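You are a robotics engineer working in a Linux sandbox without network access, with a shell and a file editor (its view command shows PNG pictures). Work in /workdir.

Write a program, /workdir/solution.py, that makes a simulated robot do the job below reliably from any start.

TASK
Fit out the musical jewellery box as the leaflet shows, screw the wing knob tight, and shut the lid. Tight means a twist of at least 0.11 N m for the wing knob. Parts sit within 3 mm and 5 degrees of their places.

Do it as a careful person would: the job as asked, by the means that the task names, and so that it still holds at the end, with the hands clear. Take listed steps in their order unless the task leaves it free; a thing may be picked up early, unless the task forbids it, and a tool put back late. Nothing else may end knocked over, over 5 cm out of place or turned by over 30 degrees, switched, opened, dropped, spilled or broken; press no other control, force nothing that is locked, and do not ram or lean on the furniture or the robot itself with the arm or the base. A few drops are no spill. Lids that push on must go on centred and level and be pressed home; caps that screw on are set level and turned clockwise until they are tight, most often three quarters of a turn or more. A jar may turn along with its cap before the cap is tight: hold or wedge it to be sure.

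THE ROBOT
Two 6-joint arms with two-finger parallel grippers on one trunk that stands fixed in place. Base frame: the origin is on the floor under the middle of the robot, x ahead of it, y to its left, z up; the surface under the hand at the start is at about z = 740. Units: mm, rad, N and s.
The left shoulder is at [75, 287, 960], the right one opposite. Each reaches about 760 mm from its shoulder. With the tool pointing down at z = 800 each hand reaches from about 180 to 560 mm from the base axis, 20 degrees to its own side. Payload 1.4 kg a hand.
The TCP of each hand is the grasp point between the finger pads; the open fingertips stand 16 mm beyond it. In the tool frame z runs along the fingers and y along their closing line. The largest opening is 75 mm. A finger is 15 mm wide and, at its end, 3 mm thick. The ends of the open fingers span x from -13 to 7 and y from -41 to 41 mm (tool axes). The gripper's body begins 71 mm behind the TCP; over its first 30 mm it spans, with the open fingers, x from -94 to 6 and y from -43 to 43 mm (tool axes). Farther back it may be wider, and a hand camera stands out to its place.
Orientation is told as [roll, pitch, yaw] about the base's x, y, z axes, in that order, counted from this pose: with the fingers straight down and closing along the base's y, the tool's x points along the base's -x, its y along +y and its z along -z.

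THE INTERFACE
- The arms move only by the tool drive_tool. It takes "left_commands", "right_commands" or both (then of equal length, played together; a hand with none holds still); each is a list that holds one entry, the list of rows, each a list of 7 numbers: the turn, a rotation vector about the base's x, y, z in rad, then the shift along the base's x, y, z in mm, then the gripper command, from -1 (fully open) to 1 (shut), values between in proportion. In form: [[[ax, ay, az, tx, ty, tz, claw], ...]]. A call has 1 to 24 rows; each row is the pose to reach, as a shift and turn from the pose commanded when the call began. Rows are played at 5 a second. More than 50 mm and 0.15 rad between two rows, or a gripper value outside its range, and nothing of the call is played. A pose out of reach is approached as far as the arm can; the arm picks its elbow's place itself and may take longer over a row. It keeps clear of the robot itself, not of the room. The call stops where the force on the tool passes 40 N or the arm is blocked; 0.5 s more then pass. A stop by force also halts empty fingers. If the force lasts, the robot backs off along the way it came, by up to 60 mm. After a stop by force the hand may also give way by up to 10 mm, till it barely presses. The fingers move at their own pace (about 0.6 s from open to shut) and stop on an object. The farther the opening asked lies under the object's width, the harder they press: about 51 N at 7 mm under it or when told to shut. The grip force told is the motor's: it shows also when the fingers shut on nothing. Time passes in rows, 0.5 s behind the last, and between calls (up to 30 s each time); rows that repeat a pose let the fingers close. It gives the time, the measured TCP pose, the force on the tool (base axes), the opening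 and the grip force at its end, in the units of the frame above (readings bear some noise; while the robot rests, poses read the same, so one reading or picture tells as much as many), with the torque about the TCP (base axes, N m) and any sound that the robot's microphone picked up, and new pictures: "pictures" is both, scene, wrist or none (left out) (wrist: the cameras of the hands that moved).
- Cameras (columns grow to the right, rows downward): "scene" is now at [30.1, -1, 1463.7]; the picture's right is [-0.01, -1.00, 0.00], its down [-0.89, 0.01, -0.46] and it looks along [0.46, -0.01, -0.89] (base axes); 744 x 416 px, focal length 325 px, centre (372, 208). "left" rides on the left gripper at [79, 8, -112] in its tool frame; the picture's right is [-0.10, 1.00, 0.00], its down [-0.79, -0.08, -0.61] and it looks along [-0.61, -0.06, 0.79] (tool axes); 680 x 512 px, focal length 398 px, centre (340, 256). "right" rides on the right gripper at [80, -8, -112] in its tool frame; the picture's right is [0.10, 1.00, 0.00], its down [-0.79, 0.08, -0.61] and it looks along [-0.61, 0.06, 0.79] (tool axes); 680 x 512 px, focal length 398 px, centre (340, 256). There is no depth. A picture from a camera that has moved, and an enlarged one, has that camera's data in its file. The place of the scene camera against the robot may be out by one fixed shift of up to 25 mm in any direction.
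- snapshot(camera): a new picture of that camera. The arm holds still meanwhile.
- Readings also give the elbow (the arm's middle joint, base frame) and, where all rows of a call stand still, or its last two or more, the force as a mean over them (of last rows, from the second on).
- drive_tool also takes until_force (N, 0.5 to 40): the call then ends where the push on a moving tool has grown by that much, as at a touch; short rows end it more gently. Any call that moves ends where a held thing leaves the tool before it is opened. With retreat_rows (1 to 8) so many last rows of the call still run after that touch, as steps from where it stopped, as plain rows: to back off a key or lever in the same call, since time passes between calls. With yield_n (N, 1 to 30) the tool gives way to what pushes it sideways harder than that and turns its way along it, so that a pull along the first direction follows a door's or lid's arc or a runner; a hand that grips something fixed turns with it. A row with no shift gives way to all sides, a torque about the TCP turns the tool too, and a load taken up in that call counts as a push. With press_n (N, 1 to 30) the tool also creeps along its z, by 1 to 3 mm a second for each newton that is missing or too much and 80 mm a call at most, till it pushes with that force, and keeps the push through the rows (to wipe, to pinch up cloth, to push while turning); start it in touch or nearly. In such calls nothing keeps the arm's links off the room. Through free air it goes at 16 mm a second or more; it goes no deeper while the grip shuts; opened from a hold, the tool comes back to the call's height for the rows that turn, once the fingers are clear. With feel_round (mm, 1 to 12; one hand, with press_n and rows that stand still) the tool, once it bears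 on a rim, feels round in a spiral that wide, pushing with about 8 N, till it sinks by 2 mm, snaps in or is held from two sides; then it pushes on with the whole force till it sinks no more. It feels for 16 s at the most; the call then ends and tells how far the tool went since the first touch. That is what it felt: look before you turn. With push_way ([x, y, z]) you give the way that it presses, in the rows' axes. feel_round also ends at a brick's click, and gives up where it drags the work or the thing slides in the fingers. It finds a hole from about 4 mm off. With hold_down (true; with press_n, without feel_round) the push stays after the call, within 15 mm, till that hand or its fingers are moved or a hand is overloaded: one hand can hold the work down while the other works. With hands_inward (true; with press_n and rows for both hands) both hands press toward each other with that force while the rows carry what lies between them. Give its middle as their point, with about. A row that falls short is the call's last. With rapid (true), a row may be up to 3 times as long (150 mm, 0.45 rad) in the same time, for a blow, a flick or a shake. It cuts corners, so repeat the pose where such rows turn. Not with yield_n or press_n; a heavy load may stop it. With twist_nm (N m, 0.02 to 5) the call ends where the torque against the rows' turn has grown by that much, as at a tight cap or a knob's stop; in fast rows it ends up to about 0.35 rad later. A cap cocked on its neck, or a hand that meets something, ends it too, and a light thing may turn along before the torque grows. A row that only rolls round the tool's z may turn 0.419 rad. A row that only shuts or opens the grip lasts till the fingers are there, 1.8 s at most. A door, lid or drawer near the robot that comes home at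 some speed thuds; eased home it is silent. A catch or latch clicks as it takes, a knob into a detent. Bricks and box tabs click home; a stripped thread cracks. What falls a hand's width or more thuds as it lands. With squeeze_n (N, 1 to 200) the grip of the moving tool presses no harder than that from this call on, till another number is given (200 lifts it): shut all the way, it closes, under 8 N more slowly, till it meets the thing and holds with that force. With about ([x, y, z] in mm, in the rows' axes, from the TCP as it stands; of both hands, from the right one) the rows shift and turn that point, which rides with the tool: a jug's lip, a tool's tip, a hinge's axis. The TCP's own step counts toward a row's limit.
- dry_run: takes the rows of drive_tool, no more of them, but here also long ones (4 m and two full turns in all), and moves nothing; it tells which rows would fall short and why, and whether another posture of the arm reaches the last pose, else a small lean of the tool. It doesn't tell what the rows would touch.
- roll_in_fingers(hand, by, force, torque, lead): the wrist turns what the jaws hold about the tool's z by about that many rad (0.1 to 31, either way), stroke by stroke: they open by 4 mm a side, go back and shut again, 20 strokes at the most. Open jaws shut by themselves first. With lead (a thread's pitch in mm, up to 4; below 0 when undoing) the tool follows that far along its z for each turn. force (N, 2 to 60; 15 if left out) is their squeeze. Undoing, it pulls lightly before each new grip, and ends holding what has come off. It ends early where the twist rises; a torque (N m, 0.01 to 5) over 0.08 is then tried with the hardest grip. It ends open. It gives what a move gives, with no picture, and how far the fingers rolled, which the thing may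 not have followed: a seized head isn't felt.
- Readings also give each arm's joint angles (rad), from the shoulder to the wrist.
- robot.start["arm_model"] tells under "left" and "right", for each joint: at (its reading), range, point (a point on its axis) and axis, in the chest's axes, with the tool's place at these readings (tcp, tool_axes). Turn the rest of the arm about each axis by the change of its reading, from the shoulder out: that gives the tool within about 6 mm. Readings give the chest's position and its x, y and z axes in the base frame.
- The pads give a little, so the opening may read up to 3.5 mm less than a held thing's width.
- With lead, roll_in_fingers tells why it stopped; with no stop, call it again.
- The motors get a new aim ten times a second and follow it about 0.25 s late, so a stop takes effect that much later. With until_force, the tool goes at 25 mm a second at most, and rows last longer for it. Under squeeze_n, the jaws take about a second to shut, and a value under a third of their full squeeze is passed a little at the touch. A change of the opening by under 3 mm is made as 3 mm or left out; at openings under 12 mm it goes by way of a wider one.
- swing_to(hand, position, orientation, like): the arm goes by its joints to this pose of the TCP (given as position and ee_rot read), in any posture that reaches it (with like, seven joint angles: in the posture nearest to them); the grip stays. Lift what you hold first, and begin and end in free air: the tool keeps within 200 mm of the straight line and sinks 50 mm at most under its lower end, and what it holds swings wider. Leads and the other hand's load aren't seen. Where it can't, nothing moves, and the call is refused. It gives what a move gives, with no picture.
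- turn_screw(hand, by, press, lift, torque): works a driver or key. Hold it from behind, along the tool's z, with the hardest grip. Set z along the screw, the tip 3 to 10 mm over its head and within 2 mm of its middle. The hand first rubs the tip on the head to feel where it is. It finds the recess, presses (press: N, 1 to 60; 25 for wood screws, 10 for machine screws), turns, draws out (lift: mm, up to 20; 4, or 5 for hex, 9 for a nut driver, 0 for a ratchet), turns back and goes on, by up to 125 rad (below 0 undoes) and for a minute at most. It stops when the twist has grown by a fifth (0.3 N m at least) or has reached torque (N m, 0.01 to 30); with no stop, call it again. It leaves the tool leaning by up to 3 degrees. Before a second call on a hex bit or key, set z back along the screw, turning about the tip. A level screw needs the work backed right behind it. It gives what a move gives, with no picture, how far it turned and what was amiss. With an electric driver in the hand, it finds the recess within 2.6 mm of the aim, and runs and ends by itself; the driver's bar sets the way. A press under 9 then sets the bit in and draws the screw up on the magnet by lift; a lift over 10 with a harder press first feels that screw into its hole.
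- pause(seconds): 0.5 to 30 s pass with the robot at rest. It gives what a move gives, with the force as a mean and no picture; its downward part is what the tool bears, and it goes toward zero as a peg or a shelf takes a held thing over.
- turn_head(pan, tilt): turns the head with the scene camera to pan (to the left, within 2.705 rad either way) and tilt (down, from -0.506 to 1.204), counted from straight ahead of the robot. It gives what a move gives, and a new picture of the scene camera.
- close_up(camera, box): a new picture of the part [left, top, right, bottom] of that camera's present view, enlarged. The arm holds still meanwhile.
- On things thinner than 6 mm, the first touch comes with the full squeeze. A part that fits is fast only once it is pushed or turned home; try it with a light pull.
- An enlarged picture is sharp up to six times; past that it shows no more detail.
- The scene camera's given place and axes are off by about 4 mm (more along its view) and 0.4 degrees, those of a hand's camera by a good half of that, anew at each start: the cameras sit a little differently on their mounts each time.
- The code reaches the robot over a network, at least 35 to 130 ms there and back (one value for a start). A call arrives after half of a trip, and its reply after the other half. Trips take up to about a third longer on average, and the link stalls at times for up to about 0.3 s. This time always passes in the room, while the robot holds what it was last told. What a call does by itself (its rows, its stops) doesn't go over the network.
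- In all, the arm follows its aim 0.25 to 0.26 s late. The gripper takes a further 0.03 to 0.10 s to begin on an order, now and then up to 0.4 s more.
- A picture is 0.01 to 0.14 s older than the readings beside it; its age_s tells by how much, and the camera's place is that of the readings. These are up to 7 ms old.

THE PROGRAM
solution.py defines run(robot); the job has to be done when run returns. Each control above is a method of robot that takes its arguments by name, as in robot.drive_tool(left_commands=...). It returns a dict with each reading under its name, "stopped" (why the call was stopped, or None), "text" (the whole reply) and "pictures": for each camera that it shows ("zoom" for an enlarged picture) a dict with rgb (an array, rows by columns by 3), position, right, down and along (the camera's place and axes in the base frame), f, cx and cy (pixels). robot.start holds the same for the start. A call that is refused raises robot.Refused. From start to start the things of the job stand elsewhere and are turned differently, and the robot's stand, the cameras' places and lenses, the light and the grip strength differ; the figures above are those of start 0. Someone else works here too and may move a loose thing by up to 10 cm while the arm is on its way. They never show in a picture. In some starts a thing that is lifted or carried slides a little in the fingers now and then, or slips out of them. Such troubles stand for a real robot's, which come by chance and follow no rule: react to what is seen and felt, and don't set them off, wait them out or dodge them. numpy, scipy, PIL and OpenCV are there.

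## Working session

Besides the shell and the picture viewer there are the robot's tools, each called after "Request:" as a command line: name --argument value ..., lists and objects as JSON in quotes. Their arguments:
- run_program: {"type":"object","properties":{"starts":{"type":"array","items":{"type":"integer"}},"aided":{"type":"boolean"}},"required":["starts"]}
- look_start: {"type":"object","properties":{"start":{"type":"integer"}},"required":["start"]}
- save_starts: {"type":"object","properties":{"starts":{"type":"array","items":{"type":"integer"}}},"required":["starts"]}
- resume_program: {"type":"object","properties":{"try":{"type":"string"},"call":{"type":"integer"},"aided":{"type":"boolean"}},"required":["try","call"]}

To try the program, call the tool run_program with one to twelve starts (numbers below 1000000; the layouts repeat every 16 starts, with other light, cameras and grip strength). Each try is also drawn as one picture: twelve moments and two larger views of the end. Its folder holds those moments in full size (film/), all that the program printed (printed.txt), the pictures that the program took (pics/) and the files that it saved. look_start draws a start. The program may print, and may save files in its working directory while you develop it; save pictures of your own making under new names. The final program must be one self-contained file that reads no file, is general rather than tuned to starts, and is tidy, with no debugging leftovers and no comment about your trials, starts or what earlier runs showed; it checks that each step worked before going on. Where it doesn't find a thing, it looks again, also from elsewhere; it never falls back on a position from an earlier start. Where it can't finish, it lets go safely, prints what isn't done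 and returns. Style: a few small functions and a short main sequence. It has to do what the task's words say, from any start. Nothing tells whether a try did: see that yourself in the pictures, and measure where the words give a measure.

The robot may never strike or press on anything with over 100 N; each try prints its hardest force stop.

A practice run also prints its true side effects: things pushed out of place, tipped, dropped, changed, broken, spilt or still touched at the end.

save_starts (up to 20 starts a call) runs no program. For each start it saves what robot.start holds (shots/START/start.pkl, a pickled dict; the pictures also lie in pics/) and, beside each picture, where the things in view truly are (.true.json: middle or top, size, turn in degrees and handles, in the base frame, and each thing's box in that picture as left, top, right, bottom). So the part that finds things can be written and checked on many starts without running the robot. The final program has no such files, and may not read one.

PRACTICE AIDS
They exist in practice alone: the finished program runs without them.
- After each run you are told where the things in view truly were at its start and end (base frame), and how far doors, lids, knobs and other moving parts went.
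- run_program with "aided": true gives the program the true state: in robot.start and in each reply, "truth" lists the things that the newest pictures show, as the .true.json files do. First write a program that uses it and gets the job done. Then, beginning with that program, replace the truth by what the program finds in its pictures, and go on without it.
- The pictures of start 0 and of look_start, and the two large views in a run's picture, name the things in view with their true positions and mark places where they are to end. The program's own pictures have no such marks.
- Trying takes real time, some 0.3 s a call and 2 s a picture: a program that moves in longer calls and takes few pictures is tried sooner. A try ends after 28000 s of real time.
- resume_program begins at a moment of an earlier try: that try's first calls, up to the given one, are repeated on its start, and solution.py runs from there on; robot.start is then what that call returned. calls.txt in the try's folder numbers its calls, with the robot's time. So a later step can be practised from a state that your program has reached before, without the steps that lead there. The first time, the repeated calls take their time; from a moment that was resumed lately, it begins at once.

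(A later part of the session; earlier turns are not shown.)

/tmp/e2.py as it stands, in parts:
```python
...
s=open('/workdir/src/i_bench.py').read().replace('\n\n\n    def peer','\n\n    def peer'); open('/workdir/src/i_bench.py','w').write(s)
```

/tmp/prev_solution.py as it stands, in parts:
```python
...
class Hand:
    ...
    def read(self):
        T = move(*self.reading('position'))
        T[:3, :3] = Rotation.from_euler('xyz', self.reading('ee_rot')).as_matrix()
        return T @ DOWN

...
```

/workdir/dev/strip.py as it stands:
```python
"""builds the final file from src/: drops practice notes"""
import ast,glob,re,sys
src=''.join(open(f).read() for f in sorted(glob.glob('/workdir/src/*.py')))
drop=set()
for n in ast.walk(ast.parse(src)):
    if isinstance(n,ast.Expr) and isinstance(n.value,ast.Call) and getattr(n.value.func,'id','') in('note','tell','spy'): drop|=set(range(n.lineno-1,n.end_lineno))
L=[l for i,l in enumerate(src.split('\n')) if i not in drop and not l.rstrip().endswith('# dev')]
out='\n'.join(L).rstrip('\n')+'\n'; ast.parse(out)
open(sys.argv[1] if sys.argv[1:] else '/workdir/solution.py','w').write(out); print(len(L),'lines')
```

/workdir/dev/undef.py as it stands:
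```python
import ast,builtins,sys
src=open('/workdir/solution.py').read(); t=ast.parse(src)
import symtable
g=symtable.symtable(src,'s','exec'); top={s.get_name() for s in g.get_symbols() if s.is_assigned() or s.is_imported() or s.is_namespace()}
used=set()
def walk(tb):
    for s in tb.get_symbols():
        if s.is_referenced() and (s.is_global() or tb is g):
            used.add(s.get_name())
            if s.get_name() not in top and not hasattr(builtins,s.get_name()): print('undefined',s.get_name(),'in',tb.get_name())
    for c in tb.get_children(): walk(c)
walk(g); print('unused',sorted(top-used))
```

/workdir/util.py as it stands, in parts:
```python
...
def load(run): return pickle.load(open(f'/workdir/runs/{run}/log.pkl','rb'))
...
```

```bash
cd /workdir; grep -v "^[0-9]* [0-9]*s \(load\|aims\|peck\)" runs/060_start172/notes.txt | cut -c1-170 | tail -120
```

```text
10 1023s survey ['wing knob']
16 1054s learn left 0.71 [-0.4 -6.9 21.7 -3.8 -2.7 1.5]
23 1070s learn right 0.67 [-7.8 17.4 -1.6 1.1 1.3 -2.9]
27 1083s sight rest 0.79 [-3.8 3.6 -1.5 0.4 0.7 -0.7]
31 1090s sight rest 0.86 [-0.7 1.4 0.0 -0.0 0.0 0.2]
34 1096s head anchor 0.82 [4.6 -5.0 -0.2 -0.0 -0.0 0.5]
34 1096s stray took 75.48
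34 1096s rummage wing knob rest 0.51 [153.1 84.6 27.3 115.4 136.1 1.4]
34 1096s way wing knob inf None
34 1096s way wing knob 20.09 [('left', 20, 12, 44, 0), ('right', 30, 4, 20, 0)]
38 1133s sight wing knob 0.69 [0.8 1.4 -1.3 0.5 1.0 3.2]
40 1135s sight wing knob 0.67 [-0.8 -0.9 -0.2 0.1 0.1 0.1]
45 1141s seize 10.60 12
48 1145s held 0.63 [-2.1 -0.1 -1.8 -0.1 0.2 0.9]
48 1145s way wing knob 19.55 [('left', False, 12, 0, 0), ('right', 30, 4, 20, 0)]
50 1159s held 0.67 [-2.2 -0.1 -1.7 0.0 0.1 1.2]
54 1167s pass 0.45 [5.8 -5.2 -2.6 -1.2 0.1 0.6]
56 1170s pass 0.44 [0.7 1.0 0.3 -0.1 0.1 -0.1]
61 1176s wings 0
65 1181s seize 3.10 4
69 1190s held 0.69 [-1.4 0.1 0.2 -0.1 0.5 -0.1]
71 1194s held 0.62 [-1.1 0.0 -0.1 -0.0 0.5 -0.0]
81 1208s way wing knob 1.82 [('right', 0, 4, 36, 0), ('right', 0, 4, 20, 0)]
85 1212s sight wing knob 0.56 [2.0 0.1 -0.3 -0.0 -0.1 -0.2]
87 1214s sight wing knob 0.55 [0.2 -0.4 -0.3 0.0 0.0 0.1]
90 1218s wings 0
93 1221s seize 3.10 4
96 1224s held 0.57 [-2.4 0.0 -0.7 0.0 0.7 0.0]
96 1224s way wing knob 1.71 [('right', False, 4, 0, 0), ('right', 1, 4, 20, 0)]
99 1231s held 0.50 [-2.7 0.2 -0.6 -0.0 0.1 -0.1]
99 1231s sight box 0.71 [-0.5 -0.4 0.5 -0.2 -0.1 0.1]
102 1236s slid 0.50 0.52 [-3.1 0.1 0.3 -0.0 0.1 -0.1]
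102 1236s held 0.50 [-2.3 -0.1 -0.6 0.1 0.8 0.2]
102 1236s sight box 0.70 [-0.1 0.4 0.3 -0.1 -0.1 0.0]
114 1258s held 0.75 [0.3 -0.0 0.3 -0.0 1.4 -0.1]
114 1258s sight box 0.67 [0.7 -2.2 0.6 0.5 0.4 -0.5]
114 1258s thread 180 [-0.5 0.5 0.1 0.3 0.9 -179.0] [4.5, 1.5, 5.0]
119 1265s sight box 0.69 [-0.8 0.4 1.1 0.2 0.1 0.2]
119 1265s inspect wing knob 0.69 [-0.0 -0.0 -1.0 0.2 -0.2 -0.2]
119 1265s proud -0.92
119 1265s strokes right 5.00 -110.00
123 1274s sight box 0.68 [0.8 -0.2 -1.0 -0.0 -0.0 -0.1]
125 1279s sight box 0.68 [-0.7 1.8 0.1 -0.3 -0.3 0.3]
127 1284s sight box 0.71 [1.6 1.2 1.3 -0.1 -0.3 0.1]
127 1284s mend [-1.2 -1.4 -1.2 0.2 0.3 -0.1] [0.2 -3.6 -1.1 0.5 0.5 -0.3]
128 1284s sight box 0.70 [-0.2 -0.0 -0.0 -0.0 0.0 -0.4]
128 1284s inspect wing knob 0.58 [-0.3 -0.8 -1.5 0.1 0.0 -0.2]
141 1303s stroke [0.03, 0.04, 0.07, 0.03, 0.08, 0.08, 0.05, 0.08, 0.05, 0.02, 0.04]
143 1305s start 1
146 1311s sight box 0.69 [0.5 -0.9 -0.3 0.1 -0.0 0.2]
146 1311s inspect wing knob 0.69 [-0.0 0.4 -1.4 0.6 -1.2 37.4]
160 1330s stroke [0.03, 0.03, 0.06, 0.05, 0.09, 0.0, 0.06, 0.03, 0.07, 0.04, 0.09, 0.06]
162 1331s start 0
165 1338s sight box 0.68 [-0.1 -0.0 0.2 -0.0 -0.0 0.0]
165 1338s inspect wing knob 0.66 [-0.2 0.5 -1.2 0.8 -0.7 -0.6]
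179 1356s stroke [0.07, 0.04, 0.04, 0.08, 0.06, 0.03, 0.01, 0.03, 0.05, 0.05, 0.08, 0.04]
181 1358s start 0
184 1365s sight box 0.68 [-0.2 -0.1 -0.1 -0.0 0.1 0.0]
184 1365s inspect wing knob 0.65 [-0.1 0.0 -0.9 0.8 -1.0 0.6]
198 1383s stroke [0.06, 0.04, 0.04, 0.08, 0.07, 0.04, 0.05, 0.05, 0.03, 0.01, 0.02, 0.03]
200 1385s start 0
203 1391s sight box 0.68 [0.3 -0.3 -0.1 0.1 0.0 -0.2]
203 1391s inspect wing knob 0.70 [-0.2 0.5 -0.6 0.9 -0.7 0.3]
217 1410s stroke [0.05, 0.07, 0.06, 0.09, 0.06, 0.06, 0.05, 0.06, 0.02, 0.05, 0.06, 0.0]
219 1412s start 0
222 1418s sight box 0.67 [-0.2 0.2 0.1 -0.1 -0.0 0.0]
222 1418s inspect wing knob 0.67 [-0.3 -0.0 -0.7 0.8 -0.5 0.6]
236 1437s stroke [0.07, 0.05, 0.07, 0.06, 0.03, 0.05, 0.04, 0.08, 0.04, 0.07, 0.07, 0.06]
238 1438s start 0
241 1445s sight box 0.67 [0.0 0.2 -0.1 0.1 -0.1 0.1]
241 1445s inspect wing knob 0.64 [-0.3 0.4 -0.3 0.8 -0.8 0.9]
255 1463s stroke [0.08, 0.05, 0.11, 0.04, 0.05, 0.05, 0.05, 0.05, 0.08, 0.06, 0.05, 0.05]
257 1465s start 0
260 1471s sight box 0.68 [0.2 -0.3 0.1 0.0 -0.0 -0.1]
260 1471s inspect wing knob 0.70 [-0.3 0.5 -0.4 0.9 -0.4 -1.4]
274 1490s stroke [0.03, 0.04, 0.06, 0.08, 0.04, 0.07, 0.08, 0.03, 0.07, 0.07, 0.04, 0.0]
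276 1492s start 0
279 1498s sight box 0.67 [-0.2 -0.1 -0.1 -0.0 0.1 -0.0]
279 1498s inspect wing knob 0.67 [0.1 0.3 -0.2 0.8 -0.8 -1.1]
293 1517s stroke [0.04, 0.06, 0.04, 0.05, 0.05, 0.05, 0.06, 0.02, 0.03, 0.05, 0.07, 0.03]
295 1518s start 0
298 1525s sight box 0.66 [-0.1 0.4 0.1 -0.0 -0.1 0.0]
298 1525s inspect wing knob 0.68 [-0.2 0.3 -0.2 0.9 -0.8 1.5]
312 1543s stroke [0.04, 0.02, 0.05, 0.03, 0.08, 0.05, 0.08, 0.02, 0.05, 0.07, 0.06, 0.08]
314 1545s start 0
317 1551s sight box 0.67 [0.0 0.0 -0.2 -0.0 0.0 0.1]
317 1551s inspect wing knob 0.67 [-0.2 0.4 -0.5 0.7 -0.8 0.6]
331 1570s stroke [0.07, 0.02, 0.04, 0.04, 0.03, 0.05, 0.04, 0.07, 0.1, 0.05, 0.06, 0.09]
333 1572s start 0
336 1578s sight box 0.67 [0.0 -0.6 -0.1 0.1 0.0 -0.2]
336 1578s inspect wing knob 0.68 [-0.1 0.3 -0.6 0.9 -0.8 1.4]
343 1589s tight 13 0.31 [np.float64(0.03061793367060438), np.float64(0.09128728399169267), np.float64(0.06033303542021632), np.float64(0.07284363523325367), np.float64(0.
345 1591s start 0
347 1594s sight box 0.68 [-0.0 0.2 0.1 -0.0 -0.1 -0.1]
347 1594s inspect wing knob 0.70 [-0.5 -0.2 -1.8 -0.2 0.1 -65.0]
356 1610s tight 10 0.36 [np.float64(0.053991309787608674), np.float64(0.03865610461605315), np.float64(0.05343256733712157), np.float64(0.01193927542780387), np.float64(0
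358 1611s start 3
360 1616s sight box 0.70 [-1.2 13.2 -0.2 0.6 0.1 -19.1]
360 1616s inspect wing knob 0.65 [0.1 -0.2 -0.3 -0.5 -0.7 -61.1]
```

```bash
cd /workdir; python3 - <<'EOF'
import glob,re
for f in sorted(glob.glob('runs/0[3-6]*/notes.txt')):
    L=open(f).read().split('\n'); out=[]
    for i,l in enumerate(L):
        if ' tight ' in l:
            w=l.split(); nxt=[x for x in L[i+1:i+5] if 'sight box' in x]; ins=[x for x in L[i+1:i+6] if 'inspect wing' in x]
            us=re.findall(r'float64\(([\d.e-]+)\)',l); med=sorted(map(float,us))[len(us)//2] if us else -1
            if nxt and ins: out.append('%s(%.2f) box %s knob %s'%(w[4],med,nxt[0].strip(']').split()[-1],ins[0].strip(']').split()[-1]))
    if out: print(f.split('/')[1][:13],' | '.join(out))
EOF
```

```text
030_start1 0.33(-1.00) box -5.0 knob 0.6
030_start2 0.32(-1.00) box -0.1 knob 0.8
030_start7 0.29(-1.00) box -0.2 knob -0.5
042_start43 0.39(0.04) box -0.1 knob 33.5
043_start43 0.47(0.06) box -0.9 knob 13.8 | 0.51(0.04) box -7.1 knob -4.2
046_start65 0.26(0.05) box -0.5 knob -17.5 | 0.38(0.08) box -0.0 knob -1.9 | 0.30(0.08) box -0.1 knob -1.5 | 0.28(0.08) box -0.0 knob -0.3
046_start69 0.28(0.04) box -0.1 knob -64.2 | 0.29(0.05) box 0.1 knob -17.2
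049_start108 0.25(0.04) box 0.1 knob -8.6 | 0.29(0.05) box -0.8 knob -33.1
049_start110 0.28(0.05) box -0.1 knob 55.9 | 0.26(0.05) box -0.0 knob -19.1
049_start111 0.43(0.05) box -0.1 knob -91.2 | 0.42(0.05) box -0.5 knob -13.0
049_start114 0.39(0.06) box -1.4 knob -66.5 | 0.36(0.06) box -0.0 knob -0.7
049_start118 0.31(0.05) box -0.1 knob -105.7 | 0.33(0.06) box -0.3 knob -21.1
049_start119 0.35(0.06) box -0.0 knob 63.9 | 0.33(0.05) box -0.1 knob -19.0
050_start128 0.34(0.05) box -0.1 knob -54.9 | 0.37(0.05) box -0.1 knob -4.5 | 0.39(0.05) box 0.1 knob -4.9
050_start129 0.29(0.06) box 0.0 knob 45.0 | 0.34(0.06) box 0.0 knob -11.4
050_start131 0.52(-1.00) box 0.4 knob -0.4 | 0.38(-1.00) box 0.1 knob -1.5
050_start132 0.38(0.06) box 0.3 knob -33.6 | 0.64(-1.00) box -2.8 knob -17.0 | 0.57(-1.00) box -0.4 knob -0.8
050_start133 0.29(0.05) box 0.1 knob -62.9 | 0.29(0.05) box -0.1 knob -4.9
050_start136 0.32(0.05) box -0.2 knob -61.2 | 0.28(0.05) box 0.1 knob -3.4
050_start138 0.30(0.06) box 0.1 knob 22.6 | 0.43(0.06) box -0.8 knob -25.9
050_start141 0.24(0.03) box -0.1 knob 18.0 | 0.33(0.05) box -0.4 knob -20.7
056_start144 0.24(0.06) box 0.0 knob -90.1 | 0.25(0.06) box 0.0 knob -14.1
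056_start145 0.26(0.05) box -0.0 knob -14.8 | 0.27(0.06) box -0.1 knob -21.4
056_start146 0.28(0.03) box -0.2 knob -64.6 | 0.26(0.03) box 0.1 knob -27.9
056_start147 0.32(0.05) box 0.0 knob -62.0 | 0.28(0.04) box -0.4 knob -17.9
056_start150 0.28(0.05) box 0.2 knob 42.0 | 0.27(0.07) box -0.0 knob -19.4
056_start151 0.29(0.05) box -0.2 knob -97.9 | 0.31(0.06) box -0.1 knob -23.5
056_start152 0.27(0.05) box 0.1 knob -51.8 | 0.30(0.06) box -0.1 knob -7.9
056_start154 0.23(0.06) box -0.0 knob -54.8 | 0.27(0.06) box -0.0 knob -9.4
056_start156 0.24(0.06) box -0.0 knob -50.7 | 0.32(0.06) box -0.1 knob -9.1
056_start158 0.24(0.05) box 0.0 knob 54.3 | 0.28(0.06) box 0.1 knob -16.4
056_start159 0.31(0.08) box -0.1 knob 2.0 | 0.22(0.06) box 0.1 knob -13.9
057_start161 0.26(0.05) box -0.1 knob 40.5 | 0.24(0.05) box -0.1 knob -12.9
057_start165 0.33(0.04) box -0.1 knob -14.9 | 0.25(0.07) box -7.2 knob -27.1
058_start160 0.32(0.05) box 0.1 knob -61.7 | 0.29(0.05) box -0.1 knob -1.7
058_start162 0.35(0.04) box -3.4 knob -32.2
058_start163 0.23(0.04) box -0.0 knob 35.8 | 0.25(0.05) box 0.1 knob -19.8
058_start168 0.25(0.07) box -0.0 knob -39.6 | 0.30(0.06) box -0.0 knob -12.0
060_start172 0.31(0.05) box -0.1 knob -65.0 | 0.36(0.05) box -19.1 knob -61.1
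```

```bash
cd /workdir; python3 - <<'EOF'
import pickle,numpy as np,glob
from scipy.spatial.transform import Rotation as R
def tw(L,a,b,side):
    out=[]
    for k in range(a,b):
        r=L[k]['r']
        if L[k]['name']=='drive_tool' and side+'_commands' in L[k]['kw']:
            z=R.from_euler('xyz',r[side+'_ee_rot']).as_matrix()@[0,0,-1]
            out.append('%.2f(%d,g%d)'%(np.dot(r[side+'_torque'],z),np.degrees(r[side+'_ee_rot'][2]),r[side+'_finger_gap']))
    return ' '.join(out)
L=pickle.load(open('runs/060_start172/log.pkl','rb'))
print(tw(L,336,359,'right'))
for f in sorted(glob.glob('runs/05[678]*/notes.txt')):
    N=open(f).read().split('\n'); t=[int(l.split()[0]) for l in N if ' tight ' in l]; s=[l.split()[3] for l in N if ' strokes ' in l]
    if t:
        L=pickle.load(open(f[:-9]+'log.pkl','rb')); print(f[5:17],' || '.join(' '.join(x.split('(')[0] for x in tw(L,n-7,n,s[-1]).split()) for n in t))
EOF
```

```text
0.02(124,g43) -0.00(124,g15) -0.04(110,g15) -0.03(94,g14) -0.14(80,g14) -0.21(66,g15) -0.31(51,g16) -0.15(52,g16) -0.03(52,g43) 0.04(123,g43) -0.02(80,g43) -0.00(79,g14) -0.04(65,g15) -0.14(50,g14) -0.07(34,g15) -0.05(19,g15) -0.04(4,g15) -0.05(-10,g14) -0.36(-23,g16) -0.18(-23,g16) -0.03(-23,g44) 0.02(123,g44)
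056_start144 -0.02 -0.03 -0.03 -0.09 -0.06 -0.18 -0.24 || 0.04 -0.02 -0.00 -0.01 -0.16 -0.25
056_start145 0.03 0.07 0.05 0.02 0.01 -0.26 || 0.05 0.03 0.04 -0.09 -0.20 -0.27
056_start146 -0.01 0.02 -0.04 -0.07 -0.10 -0.06 -0.28 || -0.01 0.06 -0.05 -0.07 -0.02 -0.26
056_start147 0.02 0.01 -0.07 -0.06 -0.14 -0.19 -0.32 || 0.04 -0.02 -0.01 0.01 0.01 -0.28
056_start150 -0.07 -0.07 -0.03 -0.05 -0.08 -0.04 -0.28 || 0.05 -0.04 -0.02 -0.01 -0.14 -0.27
056_start151 -0.05 -0.06 -0.04 -0.07 -0.09 -0.19 -0.29 || 0.06 -0.07 -0.03 -0.06 -0.22 -0.31
056_start152 0.03 0.05 -0.01 -0.08 -0.15 -0.27 || 0.00 -0.01 -0.02 -0.05 -0.21 -0.30
056_start154 0.07 0.05 -0.04 -0.13 -0.21 -0.23 || 0.04 -0.01 -0.03 -0.05 -0.07 -0.27
056_start156 0.02 0.06 -0.04 -0.09 -0.14 -0.24 || 0.03 -0.02 -0.05 -0.03 -0.19 -0.32
056_start158 -0.04 -0.06 -0.06 -0.07 -0.09 -0.17 -0.24 || -0.01 0.04 -0.07 -0.05 -0.18 -0.28
056_start159 -0.07 -0.04 -0.06 -0.06 -0.07 -0.16 -0.31 || 0.05 0.10 0.04 0.02 -0.13 -0.22
057_start161 -0.06 -0.07 -0.04 -0.07 -0.04 -0.15 -0.26 || -0.02 0.03 -0.04 -0.07 -0.18 -0.24
057_start165 -0.01 -0.04 -0.02 0.00 -0.10 -0.33 || -0.00 -0.02 -0.04 -0.03 -0.01 -0.25
058_start160 -0.02 0.02 -0.06 -0.06 0.02 -0.18 -0.32 || -0.00 0.05 -0.01 -0.01 -0.03 -0.29
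058_start162 0.03 0.05 0.01 -0.04 -0.17 -0.35
058_start163 -0.06 -0.02 -0.04 -0.04 -0.06 -0.15 -0.23 || 0.01 -0.01 -0.02 -0.03 -0.13 -0.25
058_start168 0.03 0.05 -0.04 -0.07 -0.15 -0.25 || 0.03 -0.03 -0.02 -0.05 -0.16 -0.30
```

```bash
cd /workdir; python3 - <<'EOF'
import pickle,numpy as np,glob,collections
L=pickle.load(open('runs/060_start172/log.pkl','rb'))
print(collections.Counter(k for l in L for k in l['r']))
for k in list(range(339,345))+list(range(348,358)):
    r=L[k]['r']; print(k,L[k]['name'],r.get('right_position'),r.get('right_contact_force'),r.get('right_torque'),r.get('right_finger_gap'),r.get('right_finger_force'),{a:b for a,b in r.items() if 'sound' in a or 'hear' in a})
for k,l in enumerate(L):
    for a,b in l['r'].items():
        if 'sound' in a: print(k,a,b)
EOF
ls runs/060_start172/pics | tail -14; ls runs/060_start172/*.jpg | tail -6
```

```text
Counter({'stopped': 365, 'text': 365, 'time': 317, 'left_position': 317, 'left_ee_rot': 317, 'left_contact_force': 317, 'left_torque': 317, 'left_finger_gap': 317, 'left_finger_force': 317, 'left_joint angles': 317, 'left_elbow': 317, 'right_position': 317, 'right_ee_rot': 317, 'right_contact_force': 317, 'right_torque': 317, 'right_finger_gap': 317, 'right_finger_force': 317, 'right_joint angles': 317, 'right_elbow': 317, 'chest position': 317, 'chest axes': 317, 'head pan, tilt': 317, "right joints allow a turn about the tool's z of": 287, 'left_mean force': 46, 'right_mean force': 46, 'taken': 38, "left joints allow a turn about the tool's z of": 26, '3.66 times; it has an f, cx and cy of its own': 9, '2.74 times; it has an f, cx and cy of its own': 1})
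339 drive_tool [498.7, -143.6, 803.0] [-3.5, -1.6, 0.4] [0.02, 0.06, 0.03] 14.4 0.2 {}
340 drive_tool [498.8, -141.8, 803.8] [-4.3, -1.8, 0.6] [-0.02, 0.06, 0.14] 14.9 4.1 {}
341 drive_tool [499.3, -140.6, 804.2] [-4.4, -2.0, 0.3] [-0.07, 0.03, 0.21] 15.6 8.0 {}
342 drive_tool [500.3, -139.5, 805.1] [-6.5, -1.7, 0.2] [-0.04, 0.05, 0.31] 16.3 11.9 {}
343 drive_tool [500.3, -138.4, 805.3] [3.7, 1.1, 2.1] [-0.01, 0.06, 0.15] 16.1 10.0 {}
344 drive_tool [498.7, -138.9, 804.1] [2.2, 0.8, 0.1] [0.01, 0.03, 0.03] 43.9 0.0 {}
348 drive_tool [498.7, -140.8, 804.7] [-4.8, -1.6, 0.6] [0.01, -0.07, 0.0] 14.9 0.1 {}
349 drive_tool [499.1, -140.7, 804.7] [-6.1, -2.3, 0.9] [0.03, 0.0, 0.04] 15.1 0.1 {}
350 drive_tool [501.0, -138.9, 805.5] [-6.9, -1.3, 0.1] [0.01, 0.02, 0.14] 14.6 4.6 {}
351 drive_tool [500.3, -138.9, 806.0] [-5.0, -1.9, -0.6] [0.02, -0.07, 0.07] 15.1 0.1 {}
352 drive_tool [500.5, -140.2, 805.3] [-6.3, -2.6, 0.0] [-0.01, -0.01, 0.05] 15.1 0.8 {}
353 drive_tool [501.0, -140.8, 803.7] [3.6, 0.6, -0.5] [-0.02, 0.01, 0.04] 15.1 0.0 {}
354 drive_tool [500.5, -140.5, 798.3] [5.0, 2.5, 0.2] [-0.06, -0.02, 0.05] 14.6 0.0 {}
355 drive_tool [501.5, -139.2, 797.4] [5.9, 2.2, 0.2] [-0.01, 0.06, 0.36] 16.6 11.1 {}
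356 drive_tool [501.3, -138.7, 796.9] [4.1, 1.9, 1.4] [-0.07, 0.03, 0.18] 16.6 10.4 {}
357 drive_tool [500.3, -138.7, 796.4] [4.0, 0.9, 0.4] [0.02, 0.03, 0.03] 44.4 0.1 {}
901_right.json
901_right.png
902_right.json
902_right.png
921_right.json
921_right.png
940_right.json
940_right.png
960_right.json
960_right.png
979_right.json
979_right.png
998_right.json
998_right.png
runs/060_start172/fit347_69.jpg
runs/060_start172/fit347_70.jpg
runs/060_start172/fit360_71.jpg
runs/060_start172/fit360_72.jpg
runs/060_start172/fit360_73.jpg
runs/060_start172/stray034.jpg
```

```bash
cd /workdir; python3 - <<'EOF'
import pickle,numpy as np,cv2
L=pickle.load(open('runs/060_start172/log.pkl','rb'))
for k in range(318,333):
    r=L[k]['r']; print(k,r.get('right_position'),round(np.degrees(r['right_ee_rot'][2])),r.get('right_contact_force'),r.get('right_torque'),r.get('right_finger_force')) if 'right_position' in r else None
import glob
fs=[sorted(glob.glob(f'runs/060_start172/fit{n}_*.jpg'))[-1] for n in (336,347,360)]
cv2.imwrite('/tmp/m.png',np.hstack([cv2.resize(cv2.imread(f)[150:450,200:500],(600,600),interpolation=cv2.INTER_CUBIC) for f in fs]))
EOF
```

```text
318 [500.2, -143.6, 798.3] 125 [0.8, -0.1, -1.3] [-0.04, 0.0, -0.03] 0.0
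319 [499.2, -143.6, 804.4] 110 [-3.7, -1.6, 0.0] [-0.05, 0.01, 0.07] 0.6
320 [499.3, -143.5, 803.7] 95 [-5.0, -2.7, -0.2] [0.03, 0.02, 0.02] 1.2
321 [499.2, -141.9, 804.0] 80 [-5.7, -2.7, -0.1] [0.02, -0.05, 0.04] 0.7
322 [499.9, -140.8, 804.5] 65 [-5.7, -2.3, -0.3] [-0.03, -0.05, 0.04] 0.0
323 [500.8, -139.9, 804.7] 50 [-5.1, -2.7, 0.2] [0.01, 0.0, 0.03] 1.2
324 [501.8, -139.3, 805.1] 35 [-6.2, -2.0, 0.5] [-0.01, -0.03, 0.05] 1.7
325 [503.1, -139.2, 805.6] 20 [-5.6, -2.5, 0.5] [0.03, -0.05, 0.04] 0.0
326 [504.9, -139.2, 806.2] 5 [3.9, 2.1, 2.0] [-0.08, 0.02, 0.06] 0.9
327 [506.3, -139.9, 804.3] -10 [6.7, 1.3, 2.5] [-0.04, 0.03, 0.1] 0.9
328 [507.3, -140.7, 804.5] -25 [5.5, 0.4, 2.2] [-0.01, -0.01, 0.05] 0.9
329 [508.1, -141.6, 804.4] -40 [5.2, 0.9, 1.6] [-0.09, 0.07, 0.06] 1.1
330 [508.6, -143.0, 804.3] -55 [4.6, 1.3, 2.6] [-0.04, -0.03, 0.09] 1.0
331 [508.5, -142.0, 804.2] -55 [4.2, 0.5, 1.2] [-0.05, 0.03, 0.02] 1.1
332 [508.9, -141.5, 804.5] -55 [2.8, 0.5, -1.3] [-0.01, -0.02, 0.0] 0.0
```

View /tmp/m.png

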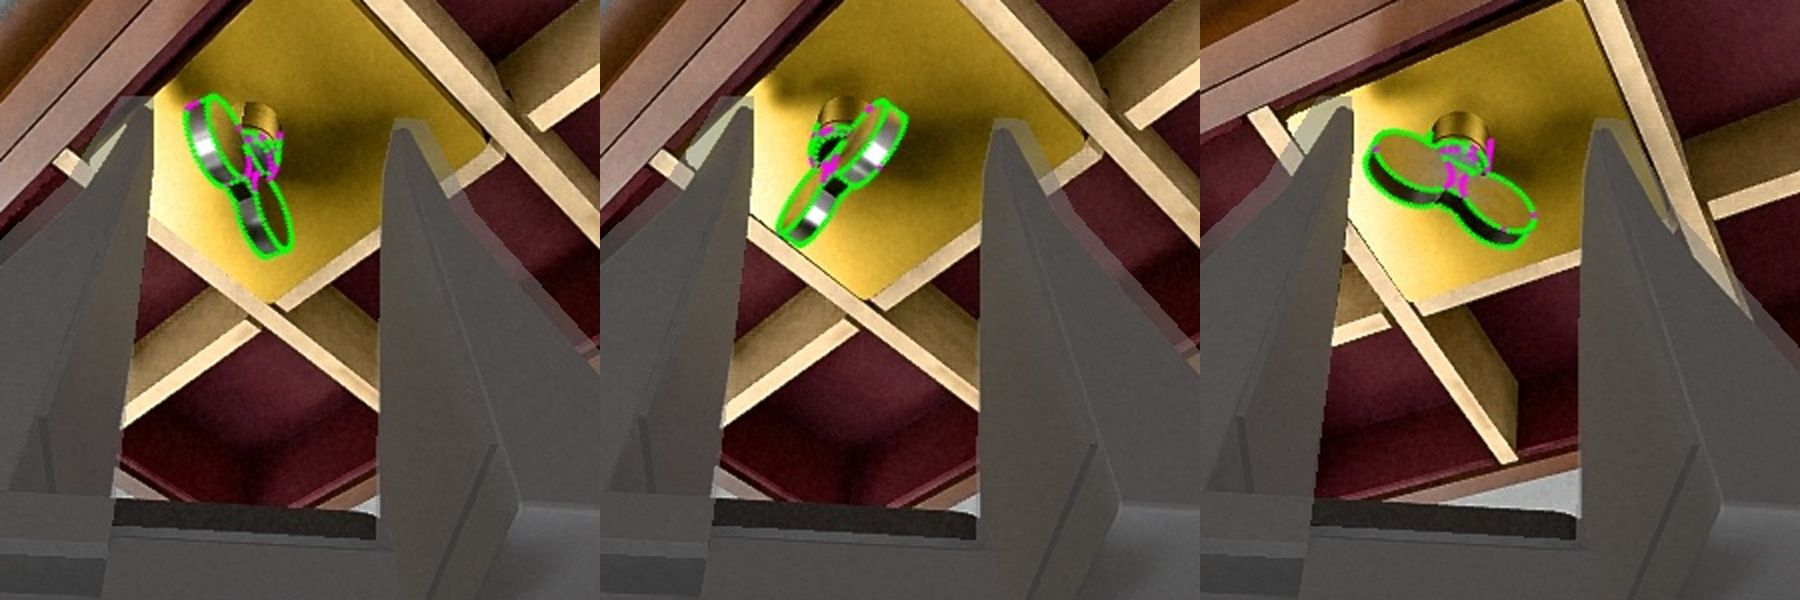

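```bash
cd /workdir; python3 dev/strip.py; python3 dev/undef.py; python3 -c "import solution"; wc -l solution.py; awk 'length>140' solution.py | wc -l; grep -n "note(\|spy(\|tell(\|open(\|pickle" solution.py | head; cp solution.py old/final_061.py; rm -rf old/src_061; cp -r src old/src_061; diff old/final_059.py solution.py | grep -c '^[<>]'; python3 -m pyflakes solution.py 2>&1 | head
```

```text
2495 lines
unused ['run']
2494 solution.py
0
91
python3.13: No module named pyflakes
```

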